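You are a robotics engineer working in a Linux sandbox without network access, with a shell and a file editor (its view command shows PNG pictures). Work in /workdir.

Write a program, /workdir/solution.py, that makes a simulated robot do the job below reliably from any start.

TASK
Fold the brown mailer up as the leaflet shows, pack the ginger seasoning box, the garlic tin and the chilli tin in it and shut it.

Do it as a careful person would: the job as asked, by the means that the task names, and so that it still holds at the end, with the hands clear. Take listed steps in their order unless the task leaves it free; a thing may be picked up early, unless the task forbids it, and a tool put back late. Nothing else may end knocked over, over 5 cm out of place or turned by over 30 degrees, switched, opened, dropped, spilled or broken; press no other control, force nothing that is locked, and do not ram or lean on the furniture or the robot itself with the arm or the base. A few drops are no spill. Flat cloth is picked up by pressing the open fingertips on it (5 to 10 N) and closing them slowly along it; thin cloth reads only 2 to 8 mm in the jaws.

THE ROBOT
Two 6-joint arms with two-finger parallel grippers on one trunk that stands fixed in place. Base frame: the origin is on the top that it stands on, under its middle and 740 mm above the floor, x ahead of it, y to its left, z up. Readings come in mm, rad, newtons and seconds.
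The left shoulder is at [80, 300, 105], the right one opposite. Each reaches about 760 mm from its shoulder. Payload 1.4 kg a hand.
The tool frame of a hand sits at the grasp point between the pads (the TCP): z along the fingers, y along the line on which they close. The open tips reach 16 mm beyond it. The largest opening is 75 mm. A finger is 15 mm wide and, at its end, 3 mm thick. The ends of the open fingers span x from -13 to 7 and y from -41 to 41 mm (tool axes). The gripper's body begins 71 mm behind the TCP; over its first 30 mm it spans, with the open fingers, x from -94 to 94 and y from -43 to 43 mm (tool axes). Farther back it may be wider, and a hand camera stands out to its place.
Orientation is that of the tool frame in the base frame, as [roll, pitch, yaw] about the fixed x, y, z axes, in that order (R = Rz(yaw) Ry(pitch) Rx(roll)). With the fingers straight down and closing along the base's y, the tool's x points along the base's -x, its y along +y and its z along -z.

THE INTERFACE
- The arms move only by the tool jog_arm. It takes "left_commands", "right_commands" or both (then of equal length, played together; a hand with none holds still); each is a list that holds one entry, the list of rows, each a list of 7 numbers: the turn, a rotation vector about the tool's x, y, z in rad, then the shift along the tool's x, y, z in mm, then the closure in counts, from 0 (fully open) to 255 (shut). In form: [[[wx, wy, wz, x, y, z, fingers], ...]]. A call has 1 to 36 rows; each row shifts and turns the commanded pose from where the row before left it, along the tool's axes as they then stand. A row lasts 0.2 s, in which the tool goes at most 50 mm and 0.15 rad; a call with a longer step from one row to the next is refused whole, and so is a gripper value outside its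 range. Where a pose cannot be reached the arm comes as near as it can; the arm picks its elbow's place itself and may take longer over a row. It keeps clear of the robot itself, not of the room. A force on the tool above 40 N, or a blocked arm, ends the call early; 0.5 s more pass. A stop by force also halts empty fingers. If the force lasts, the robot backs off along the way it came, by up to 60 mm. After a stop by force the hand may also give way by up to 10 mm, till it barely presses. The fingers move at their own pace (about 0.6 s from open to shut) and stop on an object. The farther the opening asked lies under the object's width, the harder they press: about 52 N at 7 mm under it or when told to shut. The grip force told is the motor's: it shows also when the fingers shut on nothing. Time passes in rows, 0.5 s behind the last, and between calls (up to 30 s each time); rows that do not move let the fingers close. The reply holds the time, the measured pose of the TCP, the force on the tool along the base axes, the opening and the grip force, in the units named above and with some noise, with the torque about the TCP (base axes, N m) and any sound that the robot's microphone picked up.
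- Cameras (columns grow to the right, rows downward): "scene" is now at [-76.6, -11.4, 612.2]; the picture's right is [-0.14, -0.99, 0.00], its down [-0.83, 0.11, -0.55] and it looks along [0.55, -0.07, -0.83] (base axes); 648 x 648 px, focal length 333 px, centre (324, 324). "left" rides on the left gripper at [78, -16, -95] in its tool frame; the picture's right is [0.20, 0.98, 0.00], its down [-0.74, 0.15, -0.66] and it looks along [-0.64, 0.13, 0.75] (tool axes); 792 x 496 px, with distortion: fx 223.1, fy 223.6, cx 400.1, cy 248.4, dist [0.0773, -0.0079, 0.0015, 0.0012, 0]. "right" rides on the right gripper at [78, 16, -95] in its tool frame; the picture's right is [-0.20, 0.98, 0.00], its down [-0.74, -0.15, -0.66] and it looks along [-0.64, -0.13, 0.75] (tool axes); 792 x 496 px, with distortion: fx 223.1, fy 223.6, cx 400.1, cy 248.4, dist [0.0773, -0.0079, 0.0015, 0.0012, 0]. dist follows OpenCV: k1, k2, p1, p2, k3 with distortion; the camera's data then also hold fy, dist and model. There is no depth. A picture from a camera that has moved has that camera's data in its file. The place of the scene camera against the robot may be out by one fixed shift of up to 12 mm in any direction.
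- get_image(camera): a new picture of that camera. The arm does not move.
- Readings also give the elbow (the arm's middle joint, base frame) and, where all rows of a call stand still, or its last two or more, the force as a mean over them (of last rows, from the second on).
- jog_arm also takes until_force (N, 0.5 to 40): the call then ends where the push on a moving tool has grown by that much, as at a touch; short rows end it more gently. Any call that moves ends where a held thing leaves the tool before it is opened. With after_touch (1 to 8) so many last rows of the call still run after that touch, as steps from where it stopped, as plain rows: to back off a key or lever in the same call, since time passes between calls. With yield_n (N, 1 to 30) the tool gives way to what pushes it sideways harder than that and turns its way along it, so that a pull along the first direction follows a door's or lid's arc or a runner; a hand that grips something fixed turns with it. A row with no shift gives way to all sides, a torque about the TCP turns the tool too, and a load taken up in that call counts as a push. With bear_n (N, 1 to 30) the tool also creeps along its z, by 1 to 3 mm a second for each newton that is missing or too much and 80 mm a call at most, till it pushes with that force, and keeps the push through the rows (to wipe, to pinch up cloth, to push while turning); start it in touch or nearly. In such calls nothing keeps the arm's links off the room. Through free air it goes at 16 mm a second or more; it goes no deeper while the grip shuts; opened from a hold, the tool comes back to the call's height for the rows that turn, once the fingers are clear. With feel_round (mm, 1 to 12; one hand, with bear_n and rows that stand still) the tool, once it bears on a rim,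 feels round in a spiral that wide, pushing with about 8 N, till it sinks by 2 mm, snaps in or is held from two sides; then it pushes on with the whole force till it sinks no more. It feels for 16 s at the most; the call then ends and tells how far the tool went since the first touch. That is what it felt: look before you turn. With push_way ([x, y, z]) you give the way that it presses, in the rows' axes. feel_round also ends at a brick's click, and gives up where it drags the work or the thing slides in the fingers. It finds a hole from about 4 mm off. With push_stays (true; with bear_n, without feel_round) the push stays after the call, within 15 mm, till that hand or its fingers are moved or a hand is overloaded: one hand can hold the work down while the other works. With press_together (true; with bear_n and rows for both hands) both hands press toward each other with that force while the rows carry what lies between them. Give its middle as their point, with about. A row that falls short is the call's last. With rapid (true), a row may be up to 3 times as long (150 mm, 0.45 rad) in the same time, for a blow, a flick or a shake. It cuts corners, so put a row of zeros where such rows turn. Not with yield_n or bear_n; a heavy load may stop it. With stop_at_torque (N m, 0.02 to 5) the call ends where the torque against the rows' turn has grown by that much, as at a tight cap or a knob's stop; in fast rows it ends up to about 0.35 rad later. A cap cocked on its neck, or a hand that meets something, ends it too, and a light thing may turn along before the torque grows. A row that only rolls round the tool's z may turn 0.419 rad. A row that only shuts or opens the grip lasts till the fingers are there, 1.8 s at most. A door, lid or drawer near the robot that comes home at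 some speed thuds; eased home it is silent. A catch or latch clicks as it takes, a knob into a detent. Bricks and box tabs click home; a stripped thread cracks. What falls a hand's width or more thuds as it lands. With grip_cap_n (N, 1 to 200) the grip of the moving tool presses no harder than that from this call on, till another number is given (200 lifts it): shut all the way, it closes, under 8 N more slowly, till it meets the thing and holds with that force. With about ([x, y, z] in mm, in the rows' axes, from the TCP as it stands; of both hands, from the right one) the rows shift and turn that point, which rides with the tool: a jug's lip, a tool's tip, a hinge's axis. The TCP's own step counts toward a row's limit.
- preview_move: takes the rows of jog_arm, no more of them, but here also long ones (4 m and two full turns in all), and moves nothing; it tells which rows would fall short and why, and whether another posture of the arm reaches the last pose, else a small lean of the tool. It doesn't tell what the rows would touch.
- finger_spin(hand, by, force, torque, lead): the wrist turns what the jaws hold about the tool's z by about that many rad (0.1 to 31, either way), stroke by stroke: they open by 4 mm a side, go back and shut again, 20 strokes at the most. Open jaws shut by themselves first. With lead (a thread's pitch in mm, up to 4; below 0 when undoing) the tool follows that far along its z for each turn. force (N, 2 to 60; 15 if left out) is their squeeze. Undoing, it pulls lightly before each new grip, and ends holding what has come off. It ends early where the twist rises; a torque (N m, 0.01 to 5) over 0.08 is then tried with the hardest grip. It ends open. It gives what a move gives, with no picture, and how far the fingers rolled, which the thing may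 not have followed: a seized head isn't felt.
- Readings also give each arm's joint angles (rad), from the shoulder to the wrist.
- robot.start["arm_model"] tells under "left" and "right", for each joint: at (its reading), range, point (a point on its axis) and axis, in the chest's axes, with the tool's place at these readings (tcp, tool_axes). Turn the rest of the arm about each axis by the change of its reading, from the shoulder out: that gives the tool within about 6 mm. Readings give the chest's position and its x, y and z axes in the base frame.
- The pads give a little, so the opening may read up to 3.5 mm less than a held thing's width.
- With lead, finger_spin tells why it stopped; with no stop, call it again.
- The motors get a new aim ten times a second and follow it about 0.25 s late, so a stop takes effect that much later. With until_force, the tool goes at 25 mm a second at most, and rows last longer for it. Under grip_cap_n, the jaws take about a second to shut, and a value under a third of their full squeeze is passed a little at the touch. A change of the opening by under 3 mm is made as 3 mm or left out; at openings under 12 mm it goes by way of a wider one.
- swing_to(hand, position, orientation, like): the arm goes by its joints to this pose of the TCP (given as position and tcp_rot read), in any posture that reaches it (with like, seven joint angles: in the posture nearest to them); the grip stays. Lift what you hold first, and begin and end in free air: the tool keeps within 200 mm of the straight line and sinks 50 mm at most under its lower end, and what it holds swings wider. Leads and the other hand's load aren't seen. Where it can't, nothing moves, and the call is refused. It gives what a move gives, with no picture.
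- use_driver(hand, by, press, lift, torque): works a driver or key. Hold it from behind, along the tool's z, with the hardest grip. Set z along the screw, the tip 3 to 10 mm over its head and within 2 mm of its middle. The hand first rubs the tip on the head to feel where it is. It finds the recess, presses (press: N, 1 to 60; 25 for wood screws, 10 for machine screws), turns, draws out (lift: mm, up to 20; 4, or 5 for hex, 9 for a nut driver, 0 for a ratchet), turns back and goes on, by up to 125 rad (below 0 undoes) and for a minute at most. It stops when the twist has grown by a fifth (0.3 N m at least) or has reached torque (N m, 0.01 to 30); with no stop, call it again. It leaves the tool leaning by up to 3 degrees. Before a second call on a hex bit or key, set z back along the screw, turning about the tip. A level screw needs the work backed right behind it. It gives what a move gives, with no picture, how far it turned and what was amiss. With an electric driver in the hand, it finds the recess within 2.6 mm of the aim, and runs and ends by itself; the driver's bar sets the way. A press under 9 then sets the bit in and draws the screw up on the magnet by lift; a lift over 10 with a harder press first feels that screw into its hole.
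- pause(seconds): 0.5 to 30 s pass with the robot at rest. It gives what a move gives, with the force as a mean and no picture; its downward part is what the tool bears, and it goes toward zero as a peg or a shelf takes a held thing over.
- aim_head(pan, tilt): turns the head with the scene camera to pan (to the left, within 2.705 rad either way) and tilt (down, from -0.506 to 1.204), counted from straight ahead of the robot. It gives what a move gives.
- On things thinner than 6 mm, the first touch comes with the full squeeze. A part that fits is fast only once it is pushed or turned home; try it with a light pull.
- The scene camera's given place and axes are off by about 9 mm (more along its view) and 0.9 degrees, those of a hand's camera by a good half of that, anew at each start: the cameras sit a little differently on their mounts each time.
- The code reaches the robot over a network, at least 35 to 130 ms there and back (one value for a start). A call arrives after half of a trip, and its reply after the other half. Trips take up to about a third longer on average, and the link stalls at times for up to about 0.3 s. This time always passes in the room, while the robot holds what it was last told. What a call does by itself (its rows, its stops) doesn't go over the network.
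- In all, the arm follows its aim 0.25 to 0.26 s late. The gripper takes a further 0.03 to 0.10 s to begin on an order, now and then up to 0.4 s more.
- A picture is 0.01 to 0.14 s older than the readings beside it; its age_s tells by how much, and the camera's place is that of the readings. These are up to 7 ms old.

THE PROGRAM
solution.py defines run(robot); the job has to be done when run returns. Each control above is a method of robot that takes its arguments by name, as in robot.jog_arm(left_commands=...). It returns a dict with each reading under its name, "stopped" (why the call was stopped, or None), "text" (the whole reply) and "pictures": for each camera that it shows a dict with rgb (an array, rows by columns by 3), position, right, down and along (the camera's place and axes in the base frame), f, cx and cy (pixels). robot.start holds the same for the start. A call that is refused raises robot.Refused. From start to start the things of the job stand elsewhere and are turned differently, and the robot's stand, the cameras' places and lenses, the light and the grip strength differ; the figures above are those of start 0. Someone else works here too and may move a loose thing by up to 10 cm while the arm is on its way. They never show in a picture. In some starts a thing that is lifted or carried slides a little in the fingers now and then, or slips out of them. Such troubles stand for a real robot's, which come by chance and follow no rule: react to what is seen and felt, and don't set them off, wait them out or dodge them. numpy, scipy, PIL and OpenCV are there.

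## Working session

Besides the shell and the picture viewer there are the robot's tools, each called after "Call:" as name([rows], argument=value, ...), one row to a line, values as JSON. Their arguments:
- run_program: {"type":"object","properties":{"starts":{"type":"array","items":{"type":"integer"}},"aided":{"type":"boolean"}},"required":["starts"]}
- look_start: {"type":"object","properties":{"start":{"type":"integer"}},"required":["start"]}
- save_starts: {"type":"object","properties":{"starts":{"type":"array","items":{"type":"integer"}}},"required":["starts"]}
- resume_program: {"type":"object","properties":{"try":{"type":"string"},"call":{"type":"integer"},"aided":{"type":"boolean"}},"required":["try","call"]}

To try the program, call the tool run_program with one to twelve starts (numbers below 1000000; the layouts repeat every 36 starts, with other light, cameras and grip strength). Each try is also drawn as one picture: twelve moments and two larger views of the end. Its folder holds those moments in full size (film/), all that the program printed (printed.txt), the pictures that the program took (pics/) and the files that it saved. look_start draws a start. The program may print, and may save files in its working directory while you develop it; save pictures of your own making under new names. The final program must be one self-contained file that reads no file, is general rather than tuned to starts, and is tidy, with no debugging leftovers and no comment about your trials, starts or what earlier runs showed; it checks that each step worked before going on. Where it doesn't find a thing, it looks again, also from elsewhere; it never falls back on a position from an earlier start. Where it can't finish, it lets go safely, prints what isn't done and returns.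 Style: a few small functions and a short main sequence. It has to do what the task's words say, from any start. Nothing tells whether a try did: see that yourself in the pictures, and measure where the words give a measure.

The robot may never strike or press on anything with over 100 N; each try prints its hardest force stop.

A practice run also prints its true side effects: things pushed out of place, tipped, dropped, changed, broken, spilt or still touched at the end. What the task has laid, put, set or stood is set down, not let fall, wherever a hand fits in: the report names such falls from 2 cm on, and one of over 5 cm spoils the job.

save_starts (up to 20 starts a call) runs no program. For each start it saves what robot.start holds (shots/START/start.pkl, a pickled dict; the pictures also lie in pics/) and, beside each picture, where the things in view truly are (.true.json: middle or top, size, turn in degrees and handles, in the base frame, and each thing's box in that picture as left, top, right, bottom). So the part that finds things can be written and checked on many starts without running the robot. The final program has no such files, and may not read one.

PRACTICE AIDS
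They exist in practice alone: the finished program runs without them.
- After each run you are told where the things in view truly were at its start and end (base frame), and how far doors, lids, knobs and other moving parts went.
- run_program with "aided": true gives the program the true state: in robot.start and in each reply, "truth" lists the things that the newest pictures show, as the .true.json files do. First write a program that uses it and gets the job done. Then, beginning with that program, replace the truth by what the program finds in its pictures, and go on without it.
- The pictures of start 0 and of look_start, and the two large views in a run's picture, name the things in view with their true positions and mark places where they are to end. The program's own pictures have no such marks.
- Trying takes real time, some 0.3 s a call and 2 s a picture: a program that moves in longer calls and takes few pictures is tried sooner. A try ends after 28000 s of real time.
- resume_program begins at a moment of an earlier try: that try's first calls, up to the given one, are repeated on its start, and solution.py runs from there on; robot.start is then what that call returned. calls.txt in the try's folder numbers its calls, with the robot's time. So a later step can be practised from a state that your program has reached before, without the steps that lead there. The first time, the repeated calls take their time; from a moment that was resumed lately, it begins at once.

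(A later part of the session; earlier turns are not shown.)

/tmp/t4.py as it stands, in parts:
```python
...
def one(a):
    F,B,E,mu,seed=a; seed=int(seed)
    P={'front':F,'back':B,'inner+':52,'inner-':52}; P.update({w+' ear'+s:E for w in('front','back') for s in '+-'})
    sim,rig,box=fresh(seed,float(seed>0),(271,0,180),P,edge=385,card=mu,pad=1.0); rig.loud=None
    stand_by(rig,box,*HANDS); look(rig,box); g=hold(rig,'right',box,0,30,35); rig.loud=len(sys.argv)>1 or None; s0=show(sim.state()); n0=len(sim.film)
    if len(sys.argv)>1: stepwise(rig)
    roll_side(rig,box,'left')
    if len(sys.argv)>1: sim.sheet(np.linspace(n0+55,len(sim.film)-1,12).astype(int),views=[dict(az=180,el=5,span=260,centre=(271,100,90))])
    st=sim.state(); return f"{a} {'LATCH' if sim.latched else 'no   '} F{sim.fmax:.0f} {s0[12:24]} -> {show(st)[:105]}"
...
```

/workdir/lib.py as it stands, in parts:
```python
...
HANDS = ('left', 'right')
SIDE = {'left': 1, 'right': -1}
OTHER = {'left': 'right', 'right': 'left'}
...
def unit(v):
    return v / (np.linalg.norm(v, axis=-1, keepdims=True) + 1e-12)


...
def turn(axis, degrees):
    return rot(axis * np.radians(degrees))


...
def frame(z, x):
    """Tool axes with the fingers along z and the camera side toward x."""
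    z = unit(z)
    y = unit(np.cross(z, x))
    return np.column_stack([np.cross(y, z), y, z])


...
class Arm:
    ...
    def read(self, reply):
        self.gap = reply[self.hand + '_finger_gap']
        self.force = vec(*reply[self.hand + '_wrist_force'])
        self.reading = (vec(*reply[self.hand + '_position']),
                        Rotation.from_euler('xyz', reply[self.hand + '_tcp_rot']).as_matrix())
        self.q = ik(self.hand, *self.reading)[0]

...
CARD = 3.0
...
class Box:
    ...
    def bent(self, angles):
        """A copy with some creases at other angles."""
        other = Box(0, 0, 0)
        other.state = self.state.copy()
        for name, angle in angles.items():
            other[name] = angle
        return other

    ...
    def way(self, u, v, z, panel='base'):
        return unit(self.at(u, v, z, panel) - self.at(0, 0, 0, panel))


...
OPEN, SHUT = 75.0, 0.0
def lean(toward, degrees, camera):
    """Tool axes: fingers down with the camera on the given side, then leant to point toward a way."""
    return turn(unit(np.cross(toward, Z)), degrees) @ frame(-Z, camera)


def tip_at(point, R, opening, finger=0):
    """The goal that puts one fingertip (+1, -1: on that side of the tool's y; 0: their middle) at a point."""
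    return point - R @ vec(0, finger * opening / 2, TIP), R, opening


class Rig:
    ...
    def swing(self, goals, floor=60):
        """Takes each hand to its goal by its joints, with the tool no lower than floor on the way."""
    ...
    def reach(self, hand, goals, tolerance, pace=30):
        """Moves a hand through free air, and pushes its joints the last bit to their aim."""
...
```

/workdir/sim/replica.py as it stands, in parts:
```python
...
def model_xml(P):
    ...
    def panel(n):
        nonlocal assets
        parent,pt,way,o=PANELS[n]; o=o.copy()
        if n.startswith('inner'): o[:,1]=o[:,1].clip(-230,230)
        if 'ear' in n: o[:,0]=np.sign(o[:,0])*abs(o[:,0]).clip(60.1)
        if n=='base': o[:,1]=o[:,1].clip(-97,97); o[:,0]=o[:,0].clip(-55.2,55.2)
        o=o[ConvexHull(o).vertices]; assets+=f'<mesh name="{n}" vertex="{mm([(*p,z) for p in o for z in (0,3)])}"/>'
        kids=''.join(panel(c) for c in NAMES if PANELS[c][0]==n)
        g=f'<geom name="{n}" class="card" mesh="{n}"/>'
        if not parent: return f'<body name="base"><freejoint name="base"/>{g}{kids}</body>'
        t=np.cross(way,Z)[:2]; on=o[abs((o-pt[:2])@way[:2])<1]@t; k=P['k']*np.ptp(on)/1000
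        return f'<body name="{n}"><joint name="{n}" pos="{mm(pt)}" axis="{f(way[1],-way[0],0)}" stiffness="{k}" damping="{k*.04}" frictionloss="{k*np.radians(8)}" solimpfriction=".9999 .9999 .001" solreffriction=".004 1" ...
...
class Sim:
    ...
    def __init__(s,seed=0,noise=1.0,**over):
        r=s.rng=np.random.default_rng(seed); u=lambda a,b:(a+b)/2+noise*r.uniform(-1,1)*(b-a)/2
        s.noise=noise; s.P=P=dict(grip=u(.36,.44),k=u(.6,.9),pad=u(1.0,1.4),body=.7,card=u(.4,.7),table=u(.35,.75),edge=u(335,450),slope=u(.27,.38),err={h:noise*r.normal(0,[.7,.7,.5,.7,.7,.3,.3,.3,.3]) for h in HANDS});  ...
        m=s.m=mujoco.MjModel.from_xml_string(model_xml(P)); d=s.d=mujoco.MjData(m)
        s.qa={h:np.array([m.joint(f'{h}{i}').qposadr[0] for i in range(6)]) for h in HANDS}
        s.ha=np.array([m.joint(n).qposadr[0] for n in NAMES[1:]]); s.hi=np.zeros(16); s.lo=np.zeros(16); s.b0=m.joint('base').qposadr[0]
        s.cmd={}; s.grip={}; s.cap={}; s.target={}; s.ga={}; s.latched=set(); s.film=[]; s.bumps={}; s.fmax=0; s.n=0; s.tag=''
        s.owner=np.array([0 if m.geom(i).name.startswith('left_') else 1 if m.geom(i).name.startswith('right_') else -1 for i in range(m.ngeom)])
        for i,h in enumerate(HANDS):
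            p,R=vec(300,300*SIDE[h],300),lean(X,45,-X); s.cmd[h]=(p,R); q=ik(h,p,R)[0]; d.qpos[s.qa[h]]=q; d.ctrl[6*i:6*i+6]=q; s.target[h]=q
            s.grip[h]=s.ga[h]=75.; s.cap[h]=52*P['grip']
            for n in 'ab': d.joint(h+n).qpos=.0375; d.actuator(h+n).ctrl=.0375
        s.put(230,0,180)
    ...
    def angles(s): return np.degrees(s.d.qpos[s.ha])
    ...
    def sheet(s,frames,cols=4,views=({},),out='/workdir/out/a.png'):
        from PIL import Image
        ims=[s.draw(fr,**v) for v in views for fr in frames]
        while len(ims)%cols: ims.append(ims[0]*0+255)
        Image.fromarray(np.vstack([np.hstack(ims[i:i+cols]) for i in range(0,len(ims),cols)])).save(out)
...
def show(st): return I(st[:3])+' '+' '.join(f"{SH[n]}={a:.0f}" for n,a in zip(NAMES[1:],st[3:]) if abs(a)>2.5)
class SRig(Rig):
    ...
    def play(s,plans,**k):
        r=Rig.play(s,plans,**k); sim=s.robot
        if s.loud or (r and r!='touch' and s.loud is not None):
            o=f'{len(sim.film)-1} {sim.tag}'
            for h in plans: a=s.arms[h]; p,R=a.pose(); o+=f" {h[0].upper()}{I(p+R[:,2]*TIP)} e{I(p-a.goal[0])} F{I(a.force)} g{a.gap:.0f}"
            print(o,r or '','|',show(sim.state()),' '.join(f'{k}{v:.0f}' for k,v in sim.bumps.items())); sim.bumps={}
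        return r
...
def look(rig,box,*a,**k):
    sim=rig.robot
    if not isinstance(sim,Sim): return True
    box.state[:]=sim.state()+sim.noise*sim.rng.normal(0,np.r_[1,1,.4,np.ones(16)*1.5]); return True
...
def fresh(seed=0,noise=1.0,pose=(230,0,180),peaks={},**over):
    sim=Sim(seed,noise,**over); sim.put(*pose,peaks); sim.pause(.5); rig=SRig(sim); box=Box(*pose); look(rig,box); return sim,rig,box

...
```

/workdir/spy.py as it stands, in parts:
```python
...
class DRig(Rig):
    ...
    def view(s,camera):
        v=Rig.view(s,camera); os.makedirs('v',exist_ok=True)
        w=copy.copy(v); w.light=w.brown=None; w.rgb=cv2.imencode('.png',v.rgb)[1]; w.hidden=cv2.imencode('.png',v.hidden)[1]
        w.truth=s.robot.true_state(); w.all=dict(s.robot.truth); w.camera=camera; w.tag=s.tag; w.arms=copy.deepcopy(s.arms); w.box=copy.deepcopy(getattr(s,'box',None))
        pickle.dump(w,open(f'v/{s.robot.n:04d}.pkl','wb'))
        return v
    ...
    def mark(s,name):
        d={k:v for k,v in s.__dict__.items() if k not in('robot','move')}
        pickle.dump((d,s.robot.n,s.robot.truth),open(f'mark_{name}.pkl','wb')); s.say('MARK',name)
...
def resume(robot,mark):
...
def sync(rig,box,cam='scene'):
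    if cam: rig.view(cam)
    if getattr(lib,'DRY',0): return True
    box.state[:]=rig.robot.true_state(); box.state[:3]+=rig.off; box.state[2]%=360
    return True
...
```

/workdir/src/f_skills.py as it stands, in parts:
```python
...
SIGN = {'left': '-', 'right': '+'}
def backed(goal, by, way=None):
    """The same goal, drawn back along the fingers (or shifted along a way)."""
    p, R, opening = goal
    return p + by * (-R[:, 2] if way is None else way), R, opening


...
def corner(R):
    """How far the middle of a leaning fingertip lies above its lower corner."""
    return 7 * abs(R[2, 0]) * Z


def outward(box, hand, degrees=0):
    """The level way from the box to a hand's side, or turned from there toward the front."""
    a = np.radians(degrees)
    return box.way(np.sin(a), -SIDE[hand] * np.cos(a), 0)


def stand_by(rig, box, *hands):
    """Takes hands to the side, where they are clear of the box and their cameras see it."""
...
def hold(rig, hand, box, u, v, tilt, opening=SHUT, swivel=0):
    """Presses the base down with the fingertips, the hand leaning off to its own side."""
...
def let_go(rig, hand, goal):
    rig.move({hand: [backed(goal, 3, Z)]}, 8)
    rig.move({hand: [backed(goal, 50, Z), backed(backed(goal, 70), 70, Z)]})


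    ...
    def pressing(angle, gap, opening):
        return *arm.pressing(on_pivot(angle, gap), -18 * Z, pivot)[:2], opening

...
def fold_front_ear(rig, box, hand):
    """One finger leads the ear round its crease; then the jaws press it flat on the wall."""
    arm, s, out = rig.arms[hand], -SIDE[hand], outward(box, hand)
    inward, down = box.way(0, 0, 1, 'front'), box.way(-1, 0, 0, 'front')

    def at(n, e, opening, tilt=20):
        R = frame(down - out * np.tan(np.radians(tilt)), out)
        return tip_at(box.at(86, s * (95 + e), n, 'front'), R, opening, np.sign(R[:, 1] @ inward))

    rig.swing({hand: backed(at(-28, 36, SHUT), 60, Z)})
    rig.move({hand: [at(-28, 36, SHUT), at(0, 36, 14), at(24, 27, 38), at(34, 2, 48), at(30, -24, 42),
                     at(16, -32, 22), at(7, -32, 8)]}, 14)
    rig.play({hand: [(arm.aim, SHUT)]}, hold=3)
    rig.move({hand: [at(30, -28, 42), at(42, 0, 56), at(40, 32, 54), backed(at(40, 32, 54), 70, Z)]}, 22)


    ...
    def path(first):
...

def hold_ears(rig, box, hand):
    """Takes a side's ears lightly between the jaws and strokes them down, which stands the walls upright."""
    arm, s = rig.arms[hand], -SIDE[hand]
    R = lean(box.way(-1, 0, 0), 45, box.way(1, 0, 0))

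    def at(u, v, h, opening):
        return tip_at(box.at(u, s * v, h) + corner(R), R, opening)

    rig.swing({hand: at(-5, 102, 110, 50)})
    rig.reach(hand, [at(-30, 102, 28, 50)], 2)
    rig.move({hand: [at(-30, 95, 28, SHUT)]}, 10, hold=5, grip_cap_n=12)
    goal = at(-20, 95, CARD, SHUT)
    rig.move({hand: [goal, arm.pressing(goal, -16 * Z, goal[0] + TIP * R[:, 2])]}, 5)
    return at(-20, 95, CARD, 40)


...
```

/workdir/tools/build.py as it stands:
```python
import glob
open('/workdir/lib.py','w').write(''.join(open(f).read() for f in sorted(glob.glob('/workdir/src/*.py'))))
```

```bash
cd /workdir
for mu in 0.3 0.5 0.7; do sed "s/pad=1.0/pad=$mu/; s/'inner+':52,'inner-':52/'inner+':39,'inner-':39/" /tmp/t4.py > /tmp/t5.py; python3 /tmp/t5.py 132 122 135 .5 0 | sed -n 3,15p | cut -c1-170 | sed 's/| (27[0-9,-]*)//; s/fe+=69 be+=69 in+=1.//' ; echo; done
```

```text
79  L(261,213,7) e(0,1,0) F(0,0,0) g0   fr=67 ba=55  fe-=69 be-=69 ou-=6 to-=3 in-=11 
84  L(261,193,20) e(0,1,-1) F(0,0,0) g0   fr=67 ba=54  fe-=69 be-=69 ou-=15 to-=9 in-=13 
89  L(261,186,41) e(0,1,-1) F(0,0,0) g0   fr=67 ba=54  fe-=69 be-=69 ou-=22 to-=10 in-=14 
94  L(261,175,59) e(0,1,-1) F(0,1,0) g0   fr=67 ba=54  fe-=69 be-=69 ou-=31 to-=13 in-=16 
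99  L(261,161,74) e(0,1,-1) F(0,1,0) g0   fr=67 ba=54  fe-=69 be-=69 ou-=43 to-=13 in-=16 
104  L(261,151,70) e(0,1,0) F(0,1,1) g49   fr=65 ba=54  fe-=72 be-=69 ou-=56 to-=21 in-=22 
110  L(261,118,74) e(0,1,0) F(0,1,1) g55   fr=62 ba=52  fe-=79 be-=76 ou-=70 to-=29 in-=29 
115  L(261,93,74) e(0,1,0) F(0,1,1) g49   fr=62 ba=51  fe-=85 be-=84 ou-=81 to-=31 in-=31 
128  L(260,84,67) e(-1,-2,3) F(0,1,3) g45   fr=63 ba=51  fe-=89 be-=91 ou-=88 to-=25 in-=51 
141  L(260,81,61) e(0,-5,6) F(0,2,7) g42   fr=63 ba=51 li=4  fe-=93 be-=93 ou-=91 to-=13 in-=78 
153  L(261,79,57) e(1,-9,11) F(-2,6,21) g37   fr=64 ba=52 li=4  fe-=100 be-=97 ou-=95 to-=11 in-=86 
161  L(264,76,59) e(0,0,0) F(-2,6,15) g31 force  fr=65 ba=51 li=3  fe-=94 be-=92 ou-=92 to-=5 in-=100 
168  L(266,75,62) e(0,0,0) F(-2,7,18) g25 force  fr=65 ba=51 li=3 fe+=69 be+=69 in+=9 fe-=94 be-=93 ou-=92 to-=4 in-=99 

79  L(261,212,7) e(0,0,0) F(0,0,0) g0   fr=67 ba=55  fe-=69 be-=69 ou-=5 to-=4 in-=12 
84  L(261,193,20) e(0,1,-1) F(0,0,0) g0   fr=67 ba=54  fe-=69 be-=69 ou-=9 to-=13 in-=19 
89  L(261,186,41) e(0,1,-1) F(0,0,0) g0   fr=67 ba=54  fe-=69 be-=69 ou-=19 to-=12 in-=18 
94  L(261,175,59) e(0,1,-1) F(0,1,0) g0   fr=67 ba=54  fe-=69 be-=69 ou-=29 to-=13 in-=17 
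99  L(261,161,74) e(0,1,-1) F(0,1,0) g0   fr=67 ba=54  fe-=69 be-=69 ou-=41 to-=14 in-=18 
104  L(261,150,70) e(0,0,0) F(0,1,1) g49   fr=65 ba=54  fe-=71 be-=69 ou-=54 to-=22 in-=23 
110  L(261,118,74) e(0,1,0) F(0,1,1) g55   fr=62 ba=52  fe-=78 be-=75 ou-=69 to-=29 in-=29 
115  L(261,92,74) e(0,1,0) F(0,2,1) g49   fr=62 ba=52  fe-=85 be-=83 ou-=81 to-=31 in-=31 
128  L(260,84,66) e(-1,-1,2) F(0,1,3) g45   fr=63 ba=51  fe-=88 be-=88 ou-=86 to-=25 in-=54 
141  L(261,80,61) e(0,-6,6) F(4,1,6) g42   fr=63 ba=51 li=4  fe-=92 be-=92 ou-=90 to-=15 in-=76 
153  L(262,79,57) e(2,-9,10) F(-2,4,19) g38   fr=64 ba=52 li=3  fe-=95 be-=94 ou-=92 to-=9 in-=92 
162  L(265,82,55) e(0,0,0) F(-1,5,13) g33 force  fr=65 ba=51 li=3  fe-=90 be-=90 ou-=90 to-=3 in-=111 
171  L(268,80,52) e(0,0,0) F(-2,3,13) g34 force  fr=66 ba=51 li=4  fe-=90 be-=90 ou-=90 to-=4 in-=115 

79  L(261,213,7) e(0,1,0) F(0,1,0) g0   fr=67 ba=54  fe-=69 be-=69 to-=7 in-=13 
84  L(261,193,20) e(0,1,-1) F(0,1,0) g0   fr=67 ba=54  fe-=69 be-=69 ou-=12 to-=11 in-=16 
89  L(261,186,41) e(0,1,-1) F(0,0,0) g0   fr=67 ba=54  fe-=69 be-=69 ou-=21 to-=11 in-=16 
94  L(261,175,59) e(0,1,-1) F(0,1,0) g0   fr=67 ba=54  fe-=69 be-=69 ou-=30 to-=12 in-=16 
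99  L(261,161,74) e(0,1,-1) F(0,0,0) g0   fr=67 ba=54  fe-=69 be-=69 ou-=41 to-=15 in-=17 
104  L(261,150,71) e(0,0,1) F(0,1,1) g49   fr=65 ba=54  fe-=71 be-=69 ou-=54 to-=22 in-=23 
110  L(261,118,74) e(0,1,0) F(0,1,1) g55   fr=63 ba=52  fe-=78 be-=75 ou-=68 to-=30 in-=30 
115  L(261,92,75) e(0,0,1) F(0,2,2) g48   fr=62 ba=52  fe-=85 be-=84 ou-=81 to-=30 in-=31 
128  L(260,84,66) e(-1,-1,2) F(0,1,3) g45   fr=63 ba=51  fe-=88 be-=89 ou-=87 to-=25 in-=53 
141  L(261,80,61) e(1,-6,6) F(-4,1,6) g42   fr=63 ba=52 li=4  fe-=92 be-=92 ou-=90 to-=15 in-=77 
153  L(263,79,57) e(3,-9,10) F(-2,2,21) g38   fr=64 ba=52 li=3  fe-=93 be-=92 ou-=91 to-=7 in-=95 
161  L(265,81,56) e(0,0,0) F(-1,5,13) g34 force  fr=65 ba=51 li=3  fe-=90 be-=90 ou-=90 to-=4 in-=108 
169  L(267,81,54) e(0,0,0) F(-2,3,14) g34 force  fr=65 ba=51 li=3  fe-=90 be-=90 ou-=90 to-=4 in-=112 
```

```bash
cd /workdir; sed -i "s|k=P\['k'\]\*np.ptp(on)/1000|k=P['k']*np.ptp(on)/1000*(P['kt'] if n[:3] in('top','inn') else P['ke'] if 'ear' in n else 1)|; s|P=dict(grip=u(.36,.44),|P=dict(kt=u(1.5,3),ke=1,grip=u(.36,.44),|; s|pad=u(1.0,1.4)|pad=u(.6,1.1)|" sim/replica.py
for kt in 2 3; do sed "s/pad=1.0/pad=.7,kt=$kt/; s/'inner+':52,'inner-':52/'inner+':39,'inner-':39/" /tmp/t4.py > /tmp/t5.py; python3 /tmp/t5.py 132 122 135 .5 0 | sed -n 3,13p | cut -c1-170 | sed 's/| (27[0-9,-]*)//; s/fe+=69 be+=69 in+=1.//' ; echo; done
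```

```text
79  L(261,213,7) e(0,1,0) F(0,1,0) g0   fr=67 ba=54  fe-=69 be-=69 ou-=5 to-=4 in-=12 
84  L(261,193,20) e(0,1,-1) F(0,1,0) g0   fr=67 ba=54  fe-=69 be-=69 ou-=17 to-=5 in-=12 
89  L(261,186,41) e(0,1,-1) F(0,0,0) g0   fr=67 ba=54  fe-=69 be-=69 ou-=26 to-=5 in-=12 
94  L(261,175,60) e(0,1,-1) F(0,1,0) g0   fr=67 ba=54  fe-=69 be-=69 ou-=34 to-=6 in-=12 
99  L(261,161,74) e(0,1,-1) F(0,1,0) g0   fr=67 ba=54  fe-=69 be-=69 ou-=45 to-=6 in-=12 
104  L(261,151,70) e(0,1,0) F(0,1,1) g49   fr=63 ba=53  fe-=75 be-=72 ou-=63 to-=7 in-=12 
110  L(260,118,75) e(0,0,1) F(0,1,1) g55   fr=62 ba=52  fe-=86 be-=85 ou-=84 to-=10 in-=13 
115  L(261,93,73) e(0,1,-1) F(0,2,1) g48   fr=62 ba=52  fe-=98 be-=97 ou-=94 to-=15 in-=18 
128  L(260,83,68) e(-1,-3,4) F(0,1,4) g45   fr=62 ba=52  fe-=102 be-=100 ou-=95 to-=27 in-=33 
141  L(260,81,62) e(0,-5,7) F(0,4,10) g42   fr=63 ba=53 li=4  fe-=106 be-=103 ou-=97 to-=23 in-=56 
153  L(261,78,59) e(1,-10,13) F(-4,7,27) g37   fr=62 ba=52 li=4  fe-=106 be-=102 ou-=97 to-=15 in-=74 

79  L(261,213,7) e(0,1,0) F(0,1,0) g0   fr=67 ba=54  fe-=69 be-=69 ou-=6 in-=11 
84  L(261,193,20) e(0,1,-1) F(0,1,0) g0   fr=67 ba=54  fe-=69 be-=69 ou-=19 in-=11 
89  L(261,186,41) e(0,1,-1) F(0,0,0) g0   fr=67 ba=54  fe-=69 be-=69 ou-=28 in-=11 
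94  L(261,175,59) e(0,1,-1) F(0,1,0) g0   fr=67 ba=54  fe-=69 be-=69 ou-=37 to-=3 in-=11 
99  L(261,160,74) e(0,1,-1) F(0,1,0) g0   fr=67 ba=54  fe-=69 be-=69 ou-=47 to-=3 in-=11 
104  L(261,151,70) e(0,1,0) F(0,1,1) g49   fr=63 ba=53  fe-=76 be-=73 ou-=65 to-=3 in-=11 
110  L(261,118,75) e(0,0,1) F(0,1,1) g55   fr=62 ba=52  fe-=88 be-=87 ou-=86 to-=4 in-=11 
115  L(261,94,72) e(0,2,-1) F(0,3,1) g48   fr=62 ba=52  fe-=102 be-=100 ou-=96 to-=12 in-=14 
128  L(260,82,69) e(-1,-3,5) F(0,2,5) g45   fr=61 ba=51  fe-=106 be-=103 ou-=97 to-=25 in-=28 
141  L(260,76,65) e(0,-9,9) F(-1,2,10) g42   fr=61 ba=52 li=3  fe-=109 be-=107 ou-=99 to-=29 in-=40 
153  L(263,71,61) e(3,-17,14) F(-2,3,19) g37   fr=60 ba=52 li=3  fe-=109 be-=106 ou-=100 to-=19 in-=66 
```

```bash
cd /workdir; sed -i "s|kt=u(1.5,3)|kt=u(1.8,2.8)|" sim/replica.py; python3 - <<'E'
s=open('src/f_skills.py').read()
a=s.index('def hold_ears')
s=s[:a]+'''def on_ears(rig, box, hand, front, back, press=0, lift=0):
    """The goal that sets a fingertip on the top of each of a side's ears, with the walls at these angles."""
    state, s, out = box.bent({'front': front, 'back': back}), -SIDE[hand], outward(box, hand)
    a, b = (state.at(u, s * 138, CARD / 2, wall + ' ear' + SIGN[hand]) for u, wall in ((107.7, 'front'), (-107.7, 'back')))
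    across = unit(a + lift * Z - b)
    down = unit(-Z - 0.2 * out)
    R = frame(down - across * (down @ across), np.cross(across, Z) * s * -1)
    R = R if R[:, 0] @ out > 0 else R * (-1, -1, 1)
    opening = min(np.linalg.norm(a - b) - 3, OPEN)
    goal = tip_at(b + 1.5 * across, R, opening, -np.sign(R[:, 1] @ across))
    return rig.arms[hand].pressing(goal, -press * Z, (a + b) / 2)


def hold_ears(rig, box, hand, angle):
    """Two fingertips bear on a side's ears and close, which draws both walls up and holds the box."""
    front, back = box['front'], box['back']
    first = on_ears(rig, box, hand, front, back, lift=8 * (back < 66))
    rig.swing({hand: backed(first, 60, Z)}, 130)
    rig.reach(hand, [backed(first, 6, Z)], 1.5)
    goals = [on_ears(rig, box, hand, front, b, 6, 8) for b in (back, 70) if back < 66]
    steps = np.linspace((front, max(back, 70 * (back < 66))), (angle, angle), 4)
    rig.move({hand: [first] + goals + [on_ears(rig, box, hand, f, b, 10) for f, b in steps]}, 4)


def roll_side(rig, box, hand):
    """A finger gets under a side flap and raises it; the jaws straddle its top and squeeze it home."""
    s, arm = -SIDE[hand], rig.arms[hand]
    out = outward(box, hand)

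    def at(v, h, tilt, opening=SHUT, push=(0, 0)):
        R = turn(np.cross(-out, Z), tilt) @ lean(box.way(-1, 0, 0), np.interp(tilt, (0, 45), (20, 0)), box.way(1, 0, 0))
        point = box.at(10, s * v, h)
        goal = tip_at(point + corner(R), R, opening, -np.sign(R[:, 1] @ out))
        return arm.pressing(goal, -push[0] * out - push[1] * Z, point)

    def astride(angle, radius, outer_v, outer_h, push=(0, 0)):
        v, h = 96 - radius * np.sin(np.radians(angle)), 65 + radius * np.cos(np.radians(angle))
        return at(v, h, np.degrees(np.arctan2(h - outer_h, outer_v - v)), np.hypot(outer_v - v, h - outer_h), push)

    rig.swing({hand: at(250, 70, 50)})
    rig.reach(hand, [at(250, 7, 50)], 2)
    rig.move({hand: [at(212, 7, 50)]}, 12)
    rig.move({hand: [at(98 + r * np.cos(np.radians(a)), r * np.sin(np.radians(a)), 50, push=(a / 50, 0))
                     for a, r in ((12, 100), (25, 101), (38, 103), (50, 104))]
              + [at(135, 98, 50, 50, (1, 0)), at(100, 106, 50, 60, (1, 0)), astride(30, 42, 110, 56, (2, 0))]}, 15)
    rig.move({hand: [astride(55, 36, 106, 52, (1, 2)), astride(80, 32, 104, 50, (0, 3)), astride(110, 30, 103, 46, (0, 3))]}, 8)
    rig.move({OTHER[hand]: [on_ears(rig, box, OTHER[hand], a, a, 12) for a in (85, 92)]}, 3)
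    rig.move({hand: [astride(145, 32, 102, 38, (0, 3)), astride(170, 38, 101, 27, (0, 1))]}, 8)
    rig.play({hand: [(arm.aim, SHUT)]}, hold=5)
    rig.move({hand: [at(78, 24, 0, 35), at(78, 100, 0, 35)]}, 15)
'''
open('src/f_skills.py','w').write(s)
E
python3 tools/build.py
cat > /tmp/t6.py <<'E'
import sys,time; sys.path.insert(0,'/workdir/sim')
from replica import *
from multiprocessing import Pool
def stepwise(rig):
    mv=SRig.move
    def move(paths,pace=30,**k):
        (h,gs),=paths.items()
        for x in gs: r=mv(rig,{h:[x]},pace,**k)
        return r
    rig.move=move
def one(a):
    F,B,E,seed=a; seed=int(seed); one_=len(sys.argv)>1
    P={'front':F,'back':B,'inner+':50,'inner-':50}; P.update({w+' ear'+s:E for w in('front','back') for s in '+-'})
    sim,rig,box=fresh(seed,float(seed>0),(271,0,180),P,edge=385); rig.loud=None
    stand_by(rig,box,*HANDS); look(rig,box); rig.loud=one_ or None; s0=show(sim.state()); n0=len(sim.film)
    if one_: stepwise(rig)
    hold_ears(rig,box,'right',80); s1=show(sim.state()); n1=len(sim.film)
    roll_side(rig,box,'left')
    if one_: sim.sheet([*np.linspace(n0+20,n1,4).astype(int),*np.linspace(n1+55,len(sim.film)-1,8).astype(int)],views=[dict(az=200,el=25,span=400,centre=(271,0,90))])
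    st=sim.state(); return f"{a} {'LATCH' if sim.latched else 'no   '} F{sim.fmax:.0f} {s0[12:24]} > {s1[:36]} -> {show(st)[:105]}"
if len(sys.argv)>1: print(one(tuple(map(float,sys.argv[1:5]))))
else:
    for r in Pool().map(one,[(F,B,155,s) for F,B in((135,135),(132,115)) for s in range(5)]): print(r)
E
python3 /tmp/t6.py 132 122 155 0 | cut -c1-190
```

```text
26  R(280,-102,130) e(0,0,0) F(0,0,0) g74  | (271,0,180) fr=67 ba=57 fe+=81 be+=81 in+=18 fe-=81 be-=81 in-=18 
33  R(280,-102,76) e(0,0,0) F(0,0,0) g74  | (271,0,180) fr=67 ba=57 fe+=81 be+=81 in+=18 fe-=81 be-=81 in-=18 
38  R(280,-102,70) e(0,0,0) F(0,0,1) g74  | (271,0,180) fr=67 ba=57 fe+=81 be+=81 in+=18 fe-=81 be-=81 in-=18 
42  R(281,-102,69) e(0,0,3) F(0,-1,7) g74  | (271,0,180) fr=67 ba=57 fe+=81 be+=81 in+=18 fe-=81 be-=81 in-=18 
50  R(268,-104,68) e(-3,-2,3) F(-2,0,6) g67  | (272,-2,179) fr=67 ba=71 fe+=81 be+=82 ou+=3 in+=18 fe-=81 be-=81 in-=18 
61  R(265,-106,63) e(-2,-2,4) F(-1,-1,11) g67  | (273,-4,179) fr=69 ba=73 li=4 fe+=81 be+=82 ou+=6 in+=18 fe-=81 be-=81 in-=17 
66  R(267,-106,62) e(0,-2,4) F(0,-1,11) g59  | (273,-5,179) fr=73 ba=73 fe+=82 be+=82 ou+=6 in+=18 fe-=81 be-=81 in-=17 
71  R(269,-106,60) e(1,-2,5) F(-1,-1,15) g51  | (273,-5,179) fr=76 ba=74 fe+=82 be+=82 ou+=6 in+=19 fe-=81 be-=81 in-=17 
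75  R(270,-106,58) e(2,-2,5) F(0,-1,12) g43  | (273,-6,179) fr=80 ba=75 fe+=82 be+=83 ou+=6 in+=19 fe-=81 be-=81 in-=17 
90  L(261,250,70) e(0,0,0) F(0,0,0) g0  | (274,-7,180) fr=81 ba=75 fe+=82 be+=83 ou+=6 in+=19 fe-=81 be-=81 in-=17 
98  L(261,250,7) e(0,0,0) F(0,0,0) g0  | (274,-7,180) fr=81 ba=75 fe+=82 be+=83 ou+=6 in+=19 fe-=81 be-=81 in-=17 
105  L(262,214,6) e(1,2,-1) F(0,4,1) g0  | (274,-7,180) fr=81 ba=75 li=3 fe+=82 be+=83 ou+=5 in+=19 fe-=81 be-=82 in-=17 
110  L(261,196,21) e(0,0,0) F(0,1,0) g0  | (274,-7,180) fr=81 ba=75 li=3 fe+=82 be+=83 ou+=5 in+=19 fe-=81 be-=82 ou-=7 to-=8 in-=20 
115  L(261,189,43) e(0,0,-1) F(0,0,0) g0  | (274,-7,180) fr=81 ba=75 li=3 fe+=82 be+=83 ou+=5 in+=19 fe-=81 be-=82 ou-=16 to-=8 in-=20 
120  L(261,179,63) e(0,1,-1) F(0,0,0) g0  | (274,-7,180) fr=81 ba=75 li=3 fe+=82 be+=83 ou+=4 in+=19 fe-=81 be-=82 ou-=24 to-=8 in-=20 
125  L(261,165,80) e(0,1,-1) F(0,1,0) g0  | (274,-7,180) fr=81 ba=75 li=4 fe+=82 be+=83 ou+=4 in+=19 fe-=81 be-=82 ou-=36 to-=8 in-=20 
130  L(260,151,80) e(0,0,0) F(0,1,0) g49  | (274,-8,180) fr=82 ba=74 li=4 fe+=82 be+=83 ou+=5 in+=19 fe-=82 be-=82 ou-=57 to-=9 in-=20 
136  L(261,119,84) e(0,1,0) F(0,1,1) g59  | (274,-8,180) fr=82 ba=74 li=4 fe+=82 be+=83 ou+=5 in+=19 fe-=86 be-=84 ou-=75 to-=10 in-=21 
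141  L(261,91,81) e(0,0,0) F(0,1,0) g57  | (274,-8,180) fr=82 ba=74 li=4 fe+=82 be+=83 ou+=5 in+=19 fe-=89 be-=89 ou-=88 to-=11 in-=21 
154  L(260,83,72) e(-1,-4,5) F(0,0,4) g51  | (274,-8,181) fr=82 ba=74 li=5 fe+=82 be+=83 ou+=4 in+=19 fe-=89 be-=89 ou-=89 to-=24 in-=33 
168  L(259,81,63) e(-1,-7,6) F(-1,-1,4) g44  | (274,-8,181) fr=82 ba=74 li=5 fe+=81 be+=82 ou+=3 in+=19 fe-=88 be-=88 ou-=84 to-=47 in-=44 
182  L(260,79,56) e(1,-9,7) F(-1,0,11) g37  | (276,-7,181) fr=83 ba=74 fe+=80 be+=82 ou+=3 in+=18 fe-=88 be-=88 ou-=84 to-=44 in-=69 
187  R(281,-106,56) e(12,-1,8) F(3,-2,16) g33  | (278,-8,181) fr=81 ba=75 fe+=81 be+=83 ou+=3 in+=18 fe-=88 be-=88 ou-=84 to-=45 in-=70 
193  R(281,-107,52) e(13,-2,8) F(3,-2,19) g20  | (279,-8,182) fr=85 ba=81 fe+=79 be+=83 ou+=3 in+=19 fe-=89 be-=88 ou-=83 to-=54 in-=64 
206  L(265,80,43) e(6,-12,5) F(1,-3,5) g24  | (282,-9,181) fr=87 ba=82 fe+=79 be+=83 ou+=4 in+=19 fe-=89 be-=89 ou-=88 to-=67 in-=82 
211  L(266,84,36) e(5,-11,7) F(-1,-1,12) g12  | (282,-10,181) fr=87 ba=83 fe+=79 be+=83 ou+=4 in+=19 fe-=90 be-=90 ou-=89 to-=70 in-=105 
220  L(269,84,36) e(8,-11,7) F(-1,2,17) g11  | (283,-10,181) fr=87 ba=83 fe+=80 be+=83 ou+=4 in+=18 fe-=90 be-=90 ou-=89 to-=70 in-=105 
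225  L(268,82,31) e(7,-13,4) F(0,-4,0) g34  | (283,-10,181) fr=87 ba=83 fe+=79 be+=83 ou+=4 in+=18 fe-=89 be-=89 ou-=88 to-=69 in-=87 
234  L(262,96,102) e(1,0,0) F(0,0,0) g34  | (283,-10,181) fr=88 ba=83 fe+=79 be+=82 ou+=4 in+=18 fe-=84 be-=83 ou-=42 to-=32 in-=53 
(132.0, 122.0, 155.0, 0.0) no    F25 fr=67 ba=57  > (273,-6,179) fr=80 ba=75 fe+=82 be+= -> (283,-10,181) fr=88 ba=83 fe+=79 be+=82 ou+=4 in+=18 fe-=84 be-=83 ou-=42 to-=32 in-=53
```

View /workdir/out/a.png

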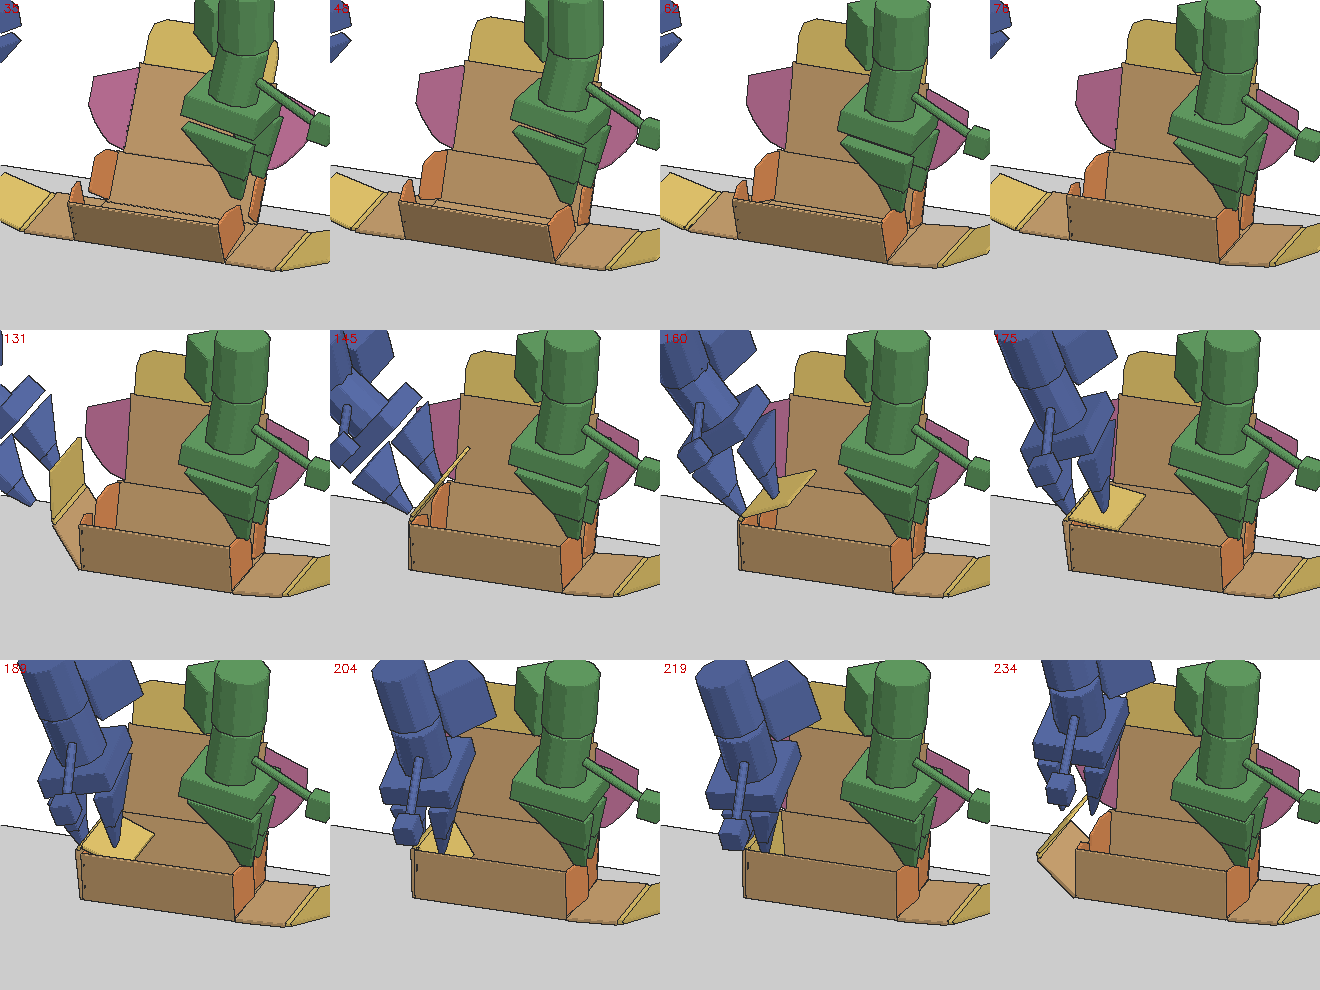

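```bash
cd /workdir; python3 - <<'E'
s=open('src/f_skills.py').read()
a=s.index('def on_ears'); b=s.index('def roll_side')
s=s[:a]+'''def on_ears(rig, box, hand, front, back, press=0, lift=0, inward=1):
    """The goal that sets a fingertip on the top of each of a side's ears, with the walls at these angles."""
    s, out, ears = -SIDE[hand], outward(box, hand), [wall + ' ear' + SIGN[hand] for wall in ('front', 'back')]
    state = box.bent({'front': front, 'back': back, **{ear: box[ear] + inward * (102 - box[ear]) for ear in ears}})
    a, b = (state.at(u, s * 136, CARD / 2, ear) for u, ear in zip((108.9, -108.9), ears))
    across = unit(a + lift * Z - b)
    down = unit(-Z - 0.2 * out)
    R = frame(down - across * (down @ across), np.cross(across, Z) * s)
    R = R if R[:, 0] @ out > 0 else R * (-1, -1, 1)
    opening = min(np.linalg.norm(a - b) - 3, OPEN)
    goal = tip_at(b + 1.5 * across, R, opening, -np.sign(R[:, 1] @ across))
    return rig.arms[hand].pressing(goal, -press * Z, (a + b) / 2)


def hold_ears(rig, box, hand, angle):
    """Two fingertips bear on a side's ears and close, which draws both walls up and holds the box."""
    front, back = box['front'], box['back']
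    first = on_ears(rig, box, hand, front, back, lift=8 * (back < 68), inward=0)
    rig.swing({hand: backed(first, 60, Z)}, 130)
    rig.reach(hand, [backed(first, 6, Z)], 1.5)
    goals = [on_ears(rig, box, hand, front, b, 5, 8, 0) for b in (back, 72) if back < 68]
    steps = np.linspace((front, max(back, 72 * (back < 68)), 0), (angle, angle, 1), 4)
    rig.move({hand: [first] + goals + [on_ears(rig, box, hand, f, b, 9, 0, k) for f, b, k in steps]}, 4)


'''+s[b:]
s=s.replace('''at(30, -24, 42),
                     at(16, -32, 22), at(7, -32, 8)]}, 14)
    rig.play({hand: [(arm.aim, SHUT)]}, hold=3)
    rig.move({hand: [at(30, -28, 42), at(42, 0, 56), at(40, 32, 54), backed(at(40, 32, 54), 70, Z)]}, 22)''','''at(32, -24, 42),
                     at(24, -32, 25)]}, 14, hold=2)
    rig.move({hand: [at(40, -28, 32), at(48, 0, 50), at(44, 32, 58), backed(at(44, 32, 58), 70, Z)]}, 22)''')
s=s.replace("for a in (85, 92)]}, 3)","for a in (89, 94)]}, 3)")
open('src/f_skills.py','w').write(s)
E
python3 tools/build.py; sed -i 's/right.,80)/right'"'"',86)/' /tmp/t6.py; python3 /tmp/t6.py | cut -c1-200
cat > solution.py <<'E'
import sys; sys.path.insert(0,'/workdir')
from spy import *
@guarded
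def run(robot):
    rig=resume(robot,f'/workdir/runs/021_start20/mark_ears.pkl'); box=rig.box; rig.loud=False; sync(rig,box)
    rig.tag='hold'; g=hold(rig,'left',box,0,40,35); sync(rig,box)
    rig.tag='fe'; rig.loud=True; stepwise(rig,()); fold_front_ear(rig,box,'right'); rig.loud=False; let_go(rig,'left',g); stand_by(rig,box,*HANDS); sync(rig,box); rig.mark('ears')
    rig.tag='he'; rig.loud=True; stepwise(rig,(1,3,4,6,8)); hold_ears(rig,box,'right',86); rig.view('right'); rig.view('left'); rig.mark('held')
    rig.tag='roll'; stepwise(rig,(11,13,15,17)); roll_side(rig,box,'left'); sync(rig,box); rig.mark('rolled')
E
python3 tools/dry.py 20
```

```text
(135, 135, 155, 0) LATCH F25 fr=69 ba=67  > (273,1,179) fr=81 ba=77 li=-3 fe+=86 -> (280,1,179) fr=89 ba=83 fe+=88 be+=82 in+=18 fe-=90 be-=90 ou-=89 to-=82 in-=89
(135, 135, 155, 1) LATCH F24 fr=69 ba=66  > (273,3,179) fr=83 ba=78 li=-4 fe+=88 -> (280,6,179) fr=89 ba=85 fe+=93 be+=84 in+=18 fe-=90 be-=90 ou-=89 to-=88 in-=90
(135, 135, 155, 2) LATCH F24 fr=69 ba=68  > (271,0,179) fr=79 ba=77 fe+=82 be+=8 -> (278,-2,181) fr=89 ba=85 fe+=80 be+=82 ou+=4 in+=18 fe-=90 be-=91 ou-=89 to-=86 in-=90
(135, 135, 155, 3) LATCH F23 fr=69 ba=68  > (272,2,180) fr=81 ba=76 li=-4 fe+=86 -> (282,7,180) fr=88 ba=85 fe+=88 be+=79 in+=18 fe-=90 be-=90 ou-=89 to-=88 in-=90
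(135, 135, 155, 4) LATCH F27 fr=69 ba=68  > (271,1,179) fr=80 ba=76 li=-3 fe+=83 -> (273,-1,181) fr=90 ba=83 fe+=81 be+=84 ou+=6 in+=18 fe-=90 be-=90 ou-=89 to-=84 in-=90
(132, 115, 155, 0) LATCH F26 fr=67 ba=52  > (272,1,179) fr=76 ba=76 li=-3 fe+=84 -> (280,1,179) fr=85 ba=83 fe+=86 be+=85 in+=18 fe-=90 be-=90 ou-=89 to-=84 in-=90
(132, 115, 155, 1) LATCH F24 fr=67 ba=51  > (273,2,179) fr=79 ba=77 li=-4 fe+=87 -> (280,8,177) fr=86 ba=85 fe+=94 be+=89 in+=17 fe-=90 be-=90 ou-=89 to-=88 in-=91
(132, 115, 155, 2) LATCH F24 fr=67 ba=53  > (273,-1,177) fr=78 ba=76 fe+=84 be+= -> (277,-3,180) fr=88 ba=83 fe+=83 be+=82 in+=18 fe-=90 be-=90 ou-=89 to-=81 in-=89
(132, 115, 155, 3) LATCH F25 fr=67 ba=53  > (272,0,179) fr=79 ba=76 li=-3 fe+=84 -> (282,6,179) fr=86 ba=84 fe+=88 be+=84 in+=18 fe-=90 be-=90 ou-=89 to-=85 in-=90
(132, 115, 155, 4) LATCH F24 fr=67 ba=54  > (274,1,178) fr=79 ba=76 fe+=86 be+=8 -> (270,5,180) fr=91 ba=77 li=5 fe+=93 be+=82 in+=18 fe-=90 be-=89 ou-=89 to-=75 in-=89
dry time 81
```

Call:
resume_program(try="021_start20", call=210, aided=true)

```text
start 20: the program ran to its end; ended at 537 s after 69 calls; force stops 0; side effects: none; picture: runs/029_start20/film.png
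truly, at the start (base frame, mm): brown mailer middle [246.0, 115.0, 2.0], turned 105.0 degrees; ginger seasoning box middle [297.0, 403.0, 17.0], turned 33.0 degrees; brown mailer inside top [243.0, 114.0, 3.0], turned 105.0 degrees; garlic tin middle [248.0, 478.0, 17.0], turned 33.0 degrees; chilli tin middle [199.0, 553.0, 17.0], turned 33.0 degrees; brown mailer right front ear middle [300.0, 253.0, 2.0], turned to -0.0 degrees (shut 90.0, open 0.0); brown mailer front wall middle [331.0, 137.0, 2.0], turned to 0.0 degrees (shut 90.0, open 0.0); brown mailer right outer wall middle [213.0, 241.0, 2.0], turned to -0.0 degrees (shut 90.0, open 0.0); brown mailer right wall top middle [204.0, 274.0, 2.0], turned to 0.0 degrees (shut 90.0, open 0.0); brown mailer right inner wall middle [196.0, 307.0, 2.0], turned to 0.0 degrees (shut 90.0, open 0.0); white prep board middle [248.0, 478.0, 4.0], turned 33.0 degrees; brown mailer left inner wall middle [297.0, -78.0, 2.0], turned to 0.0 degrees (shut 90.0, open 0.0); brown mailer left wall top middle [288.0, -44.0, 2.0], turned to 0.0 degrees (shut 90.0, open 0.0); brown mailer left front ear middle [361.0, 21.0, 2.0], turned to -0.0 degrees (shut 90.0, open 0.0); brown mailer right back ear middle [132.0, 209.0, 2.0], turned to 0.0 degrees (shut 90.0, open 0.0); brown mailer left outer wall middle [280.0, -11.0, 2.0], turned to -0.0 degrees (shut 90.0, open 0.0)
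truly, at the end (base frame, mm): brown mailer middle [278.0, -30.0, 2.0], turned -84.0 degrees; ginger seasoning box middle [300.0, 404.0, 17.0], turned 34.0 degrees; brown mailer inside top [282.0, -30.0, 3.0], turned -84.0 degrees; garlic tin middle [250.0, 479.0, 17.0], turned 34.0 degrees; brown mailer right front ear middle [245.0, -138.0, 38.0], turned to 70.7 degrees (shut 90.0, open 0.0); brown mailer right back ear middle [337.0, -129.0, 38.0], turned to 67.0 degrees (shut 90.0, open 0.0); brown mailer right outer wall middle [292.0, -159.0, 2.0], turned to 0.1 degrees (shut 90.0, open 0.0); brown mailer left front ear middle [222.0, 68.0, 38.0], turned to 68.8 degrees (shut 90.0, open 0.0); brown mailer front wall middle [211.0, -38.0, 31.0], turned to 69.5 degrees (shut 90.0, open 0.0); brown mailer left back ear middle [313.0, 78.0, 39.0], turned to 68.8 degrees (shut 90.0, open 0.0); brown mailer back wall middle [347.0, -23.0, 31.0], turned to 66.4 degrees (shut 90.0, open 0.0); brown mailer right wall top middle [296.0, -194.0, 2.0], turned to -0.4 degrees (shut 90.0, open 0.0); brown mailer left outer wall middle [264.0, 99.0, 2.0], turned to 0.4 degrees (shut 90.0, open 0.0); brown mailer left lid wing middle [369.0, 91.0, 110.0], turned to -0.6 degrees (shut 90.0, open 0.0); brown mailer left wall top middle [260.0, 134.0, 2.0], turned to 0.9 degrees (shut 90.0, open 0.0); brown mailer left inner wall middle [256.0, 167.0, 10.0], turned to 12.7 degrees (shut 90.0, open 0.0)
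truly, parts that move: brown mailer right front ear turns from 90 (shut) to 0 (open) degrees: -0 at the start, -1.2 to 151.4 on the way, 70.7 at the end; brown mailer front wall turns from 90 (shut) to 0 (open) degrees: 0 at the start, 0 to 84.9 on the way, 69.5 at the end; brown mailer right outer wall turns from 90 (shut) to 0 (open) degrees: -0 at the start, -0 to 0.1 on the way, 0.1 at the end; brown mailer right wall top turns from 90 (shut) to 0 (open) degrees: 0 at the start, -0.4 to 0 on the way, -0.4 at the end; brown mailer right inner wall turns from 90 (shut) to 0 (open) degrees: 0 at the start, 0 to 10.3 on the way, 10.3 at the end; brown mailer left inner wall turns from 90 (shut) to 0 (open) degrees: 0 at the start, 0 to 12.7 on the way, 12.7 at the end; brown mailer left wall top turns from 90 (shut) to 0 (open) degrees: 0 at the start, -0.1 to 0.9 on the way, 0.9 at the end; brown mailer left front ear turns from 90 (shut) to 0 (open) degrees: -0 at the start, -0 to 69 on the way, 68.8 at the end
```

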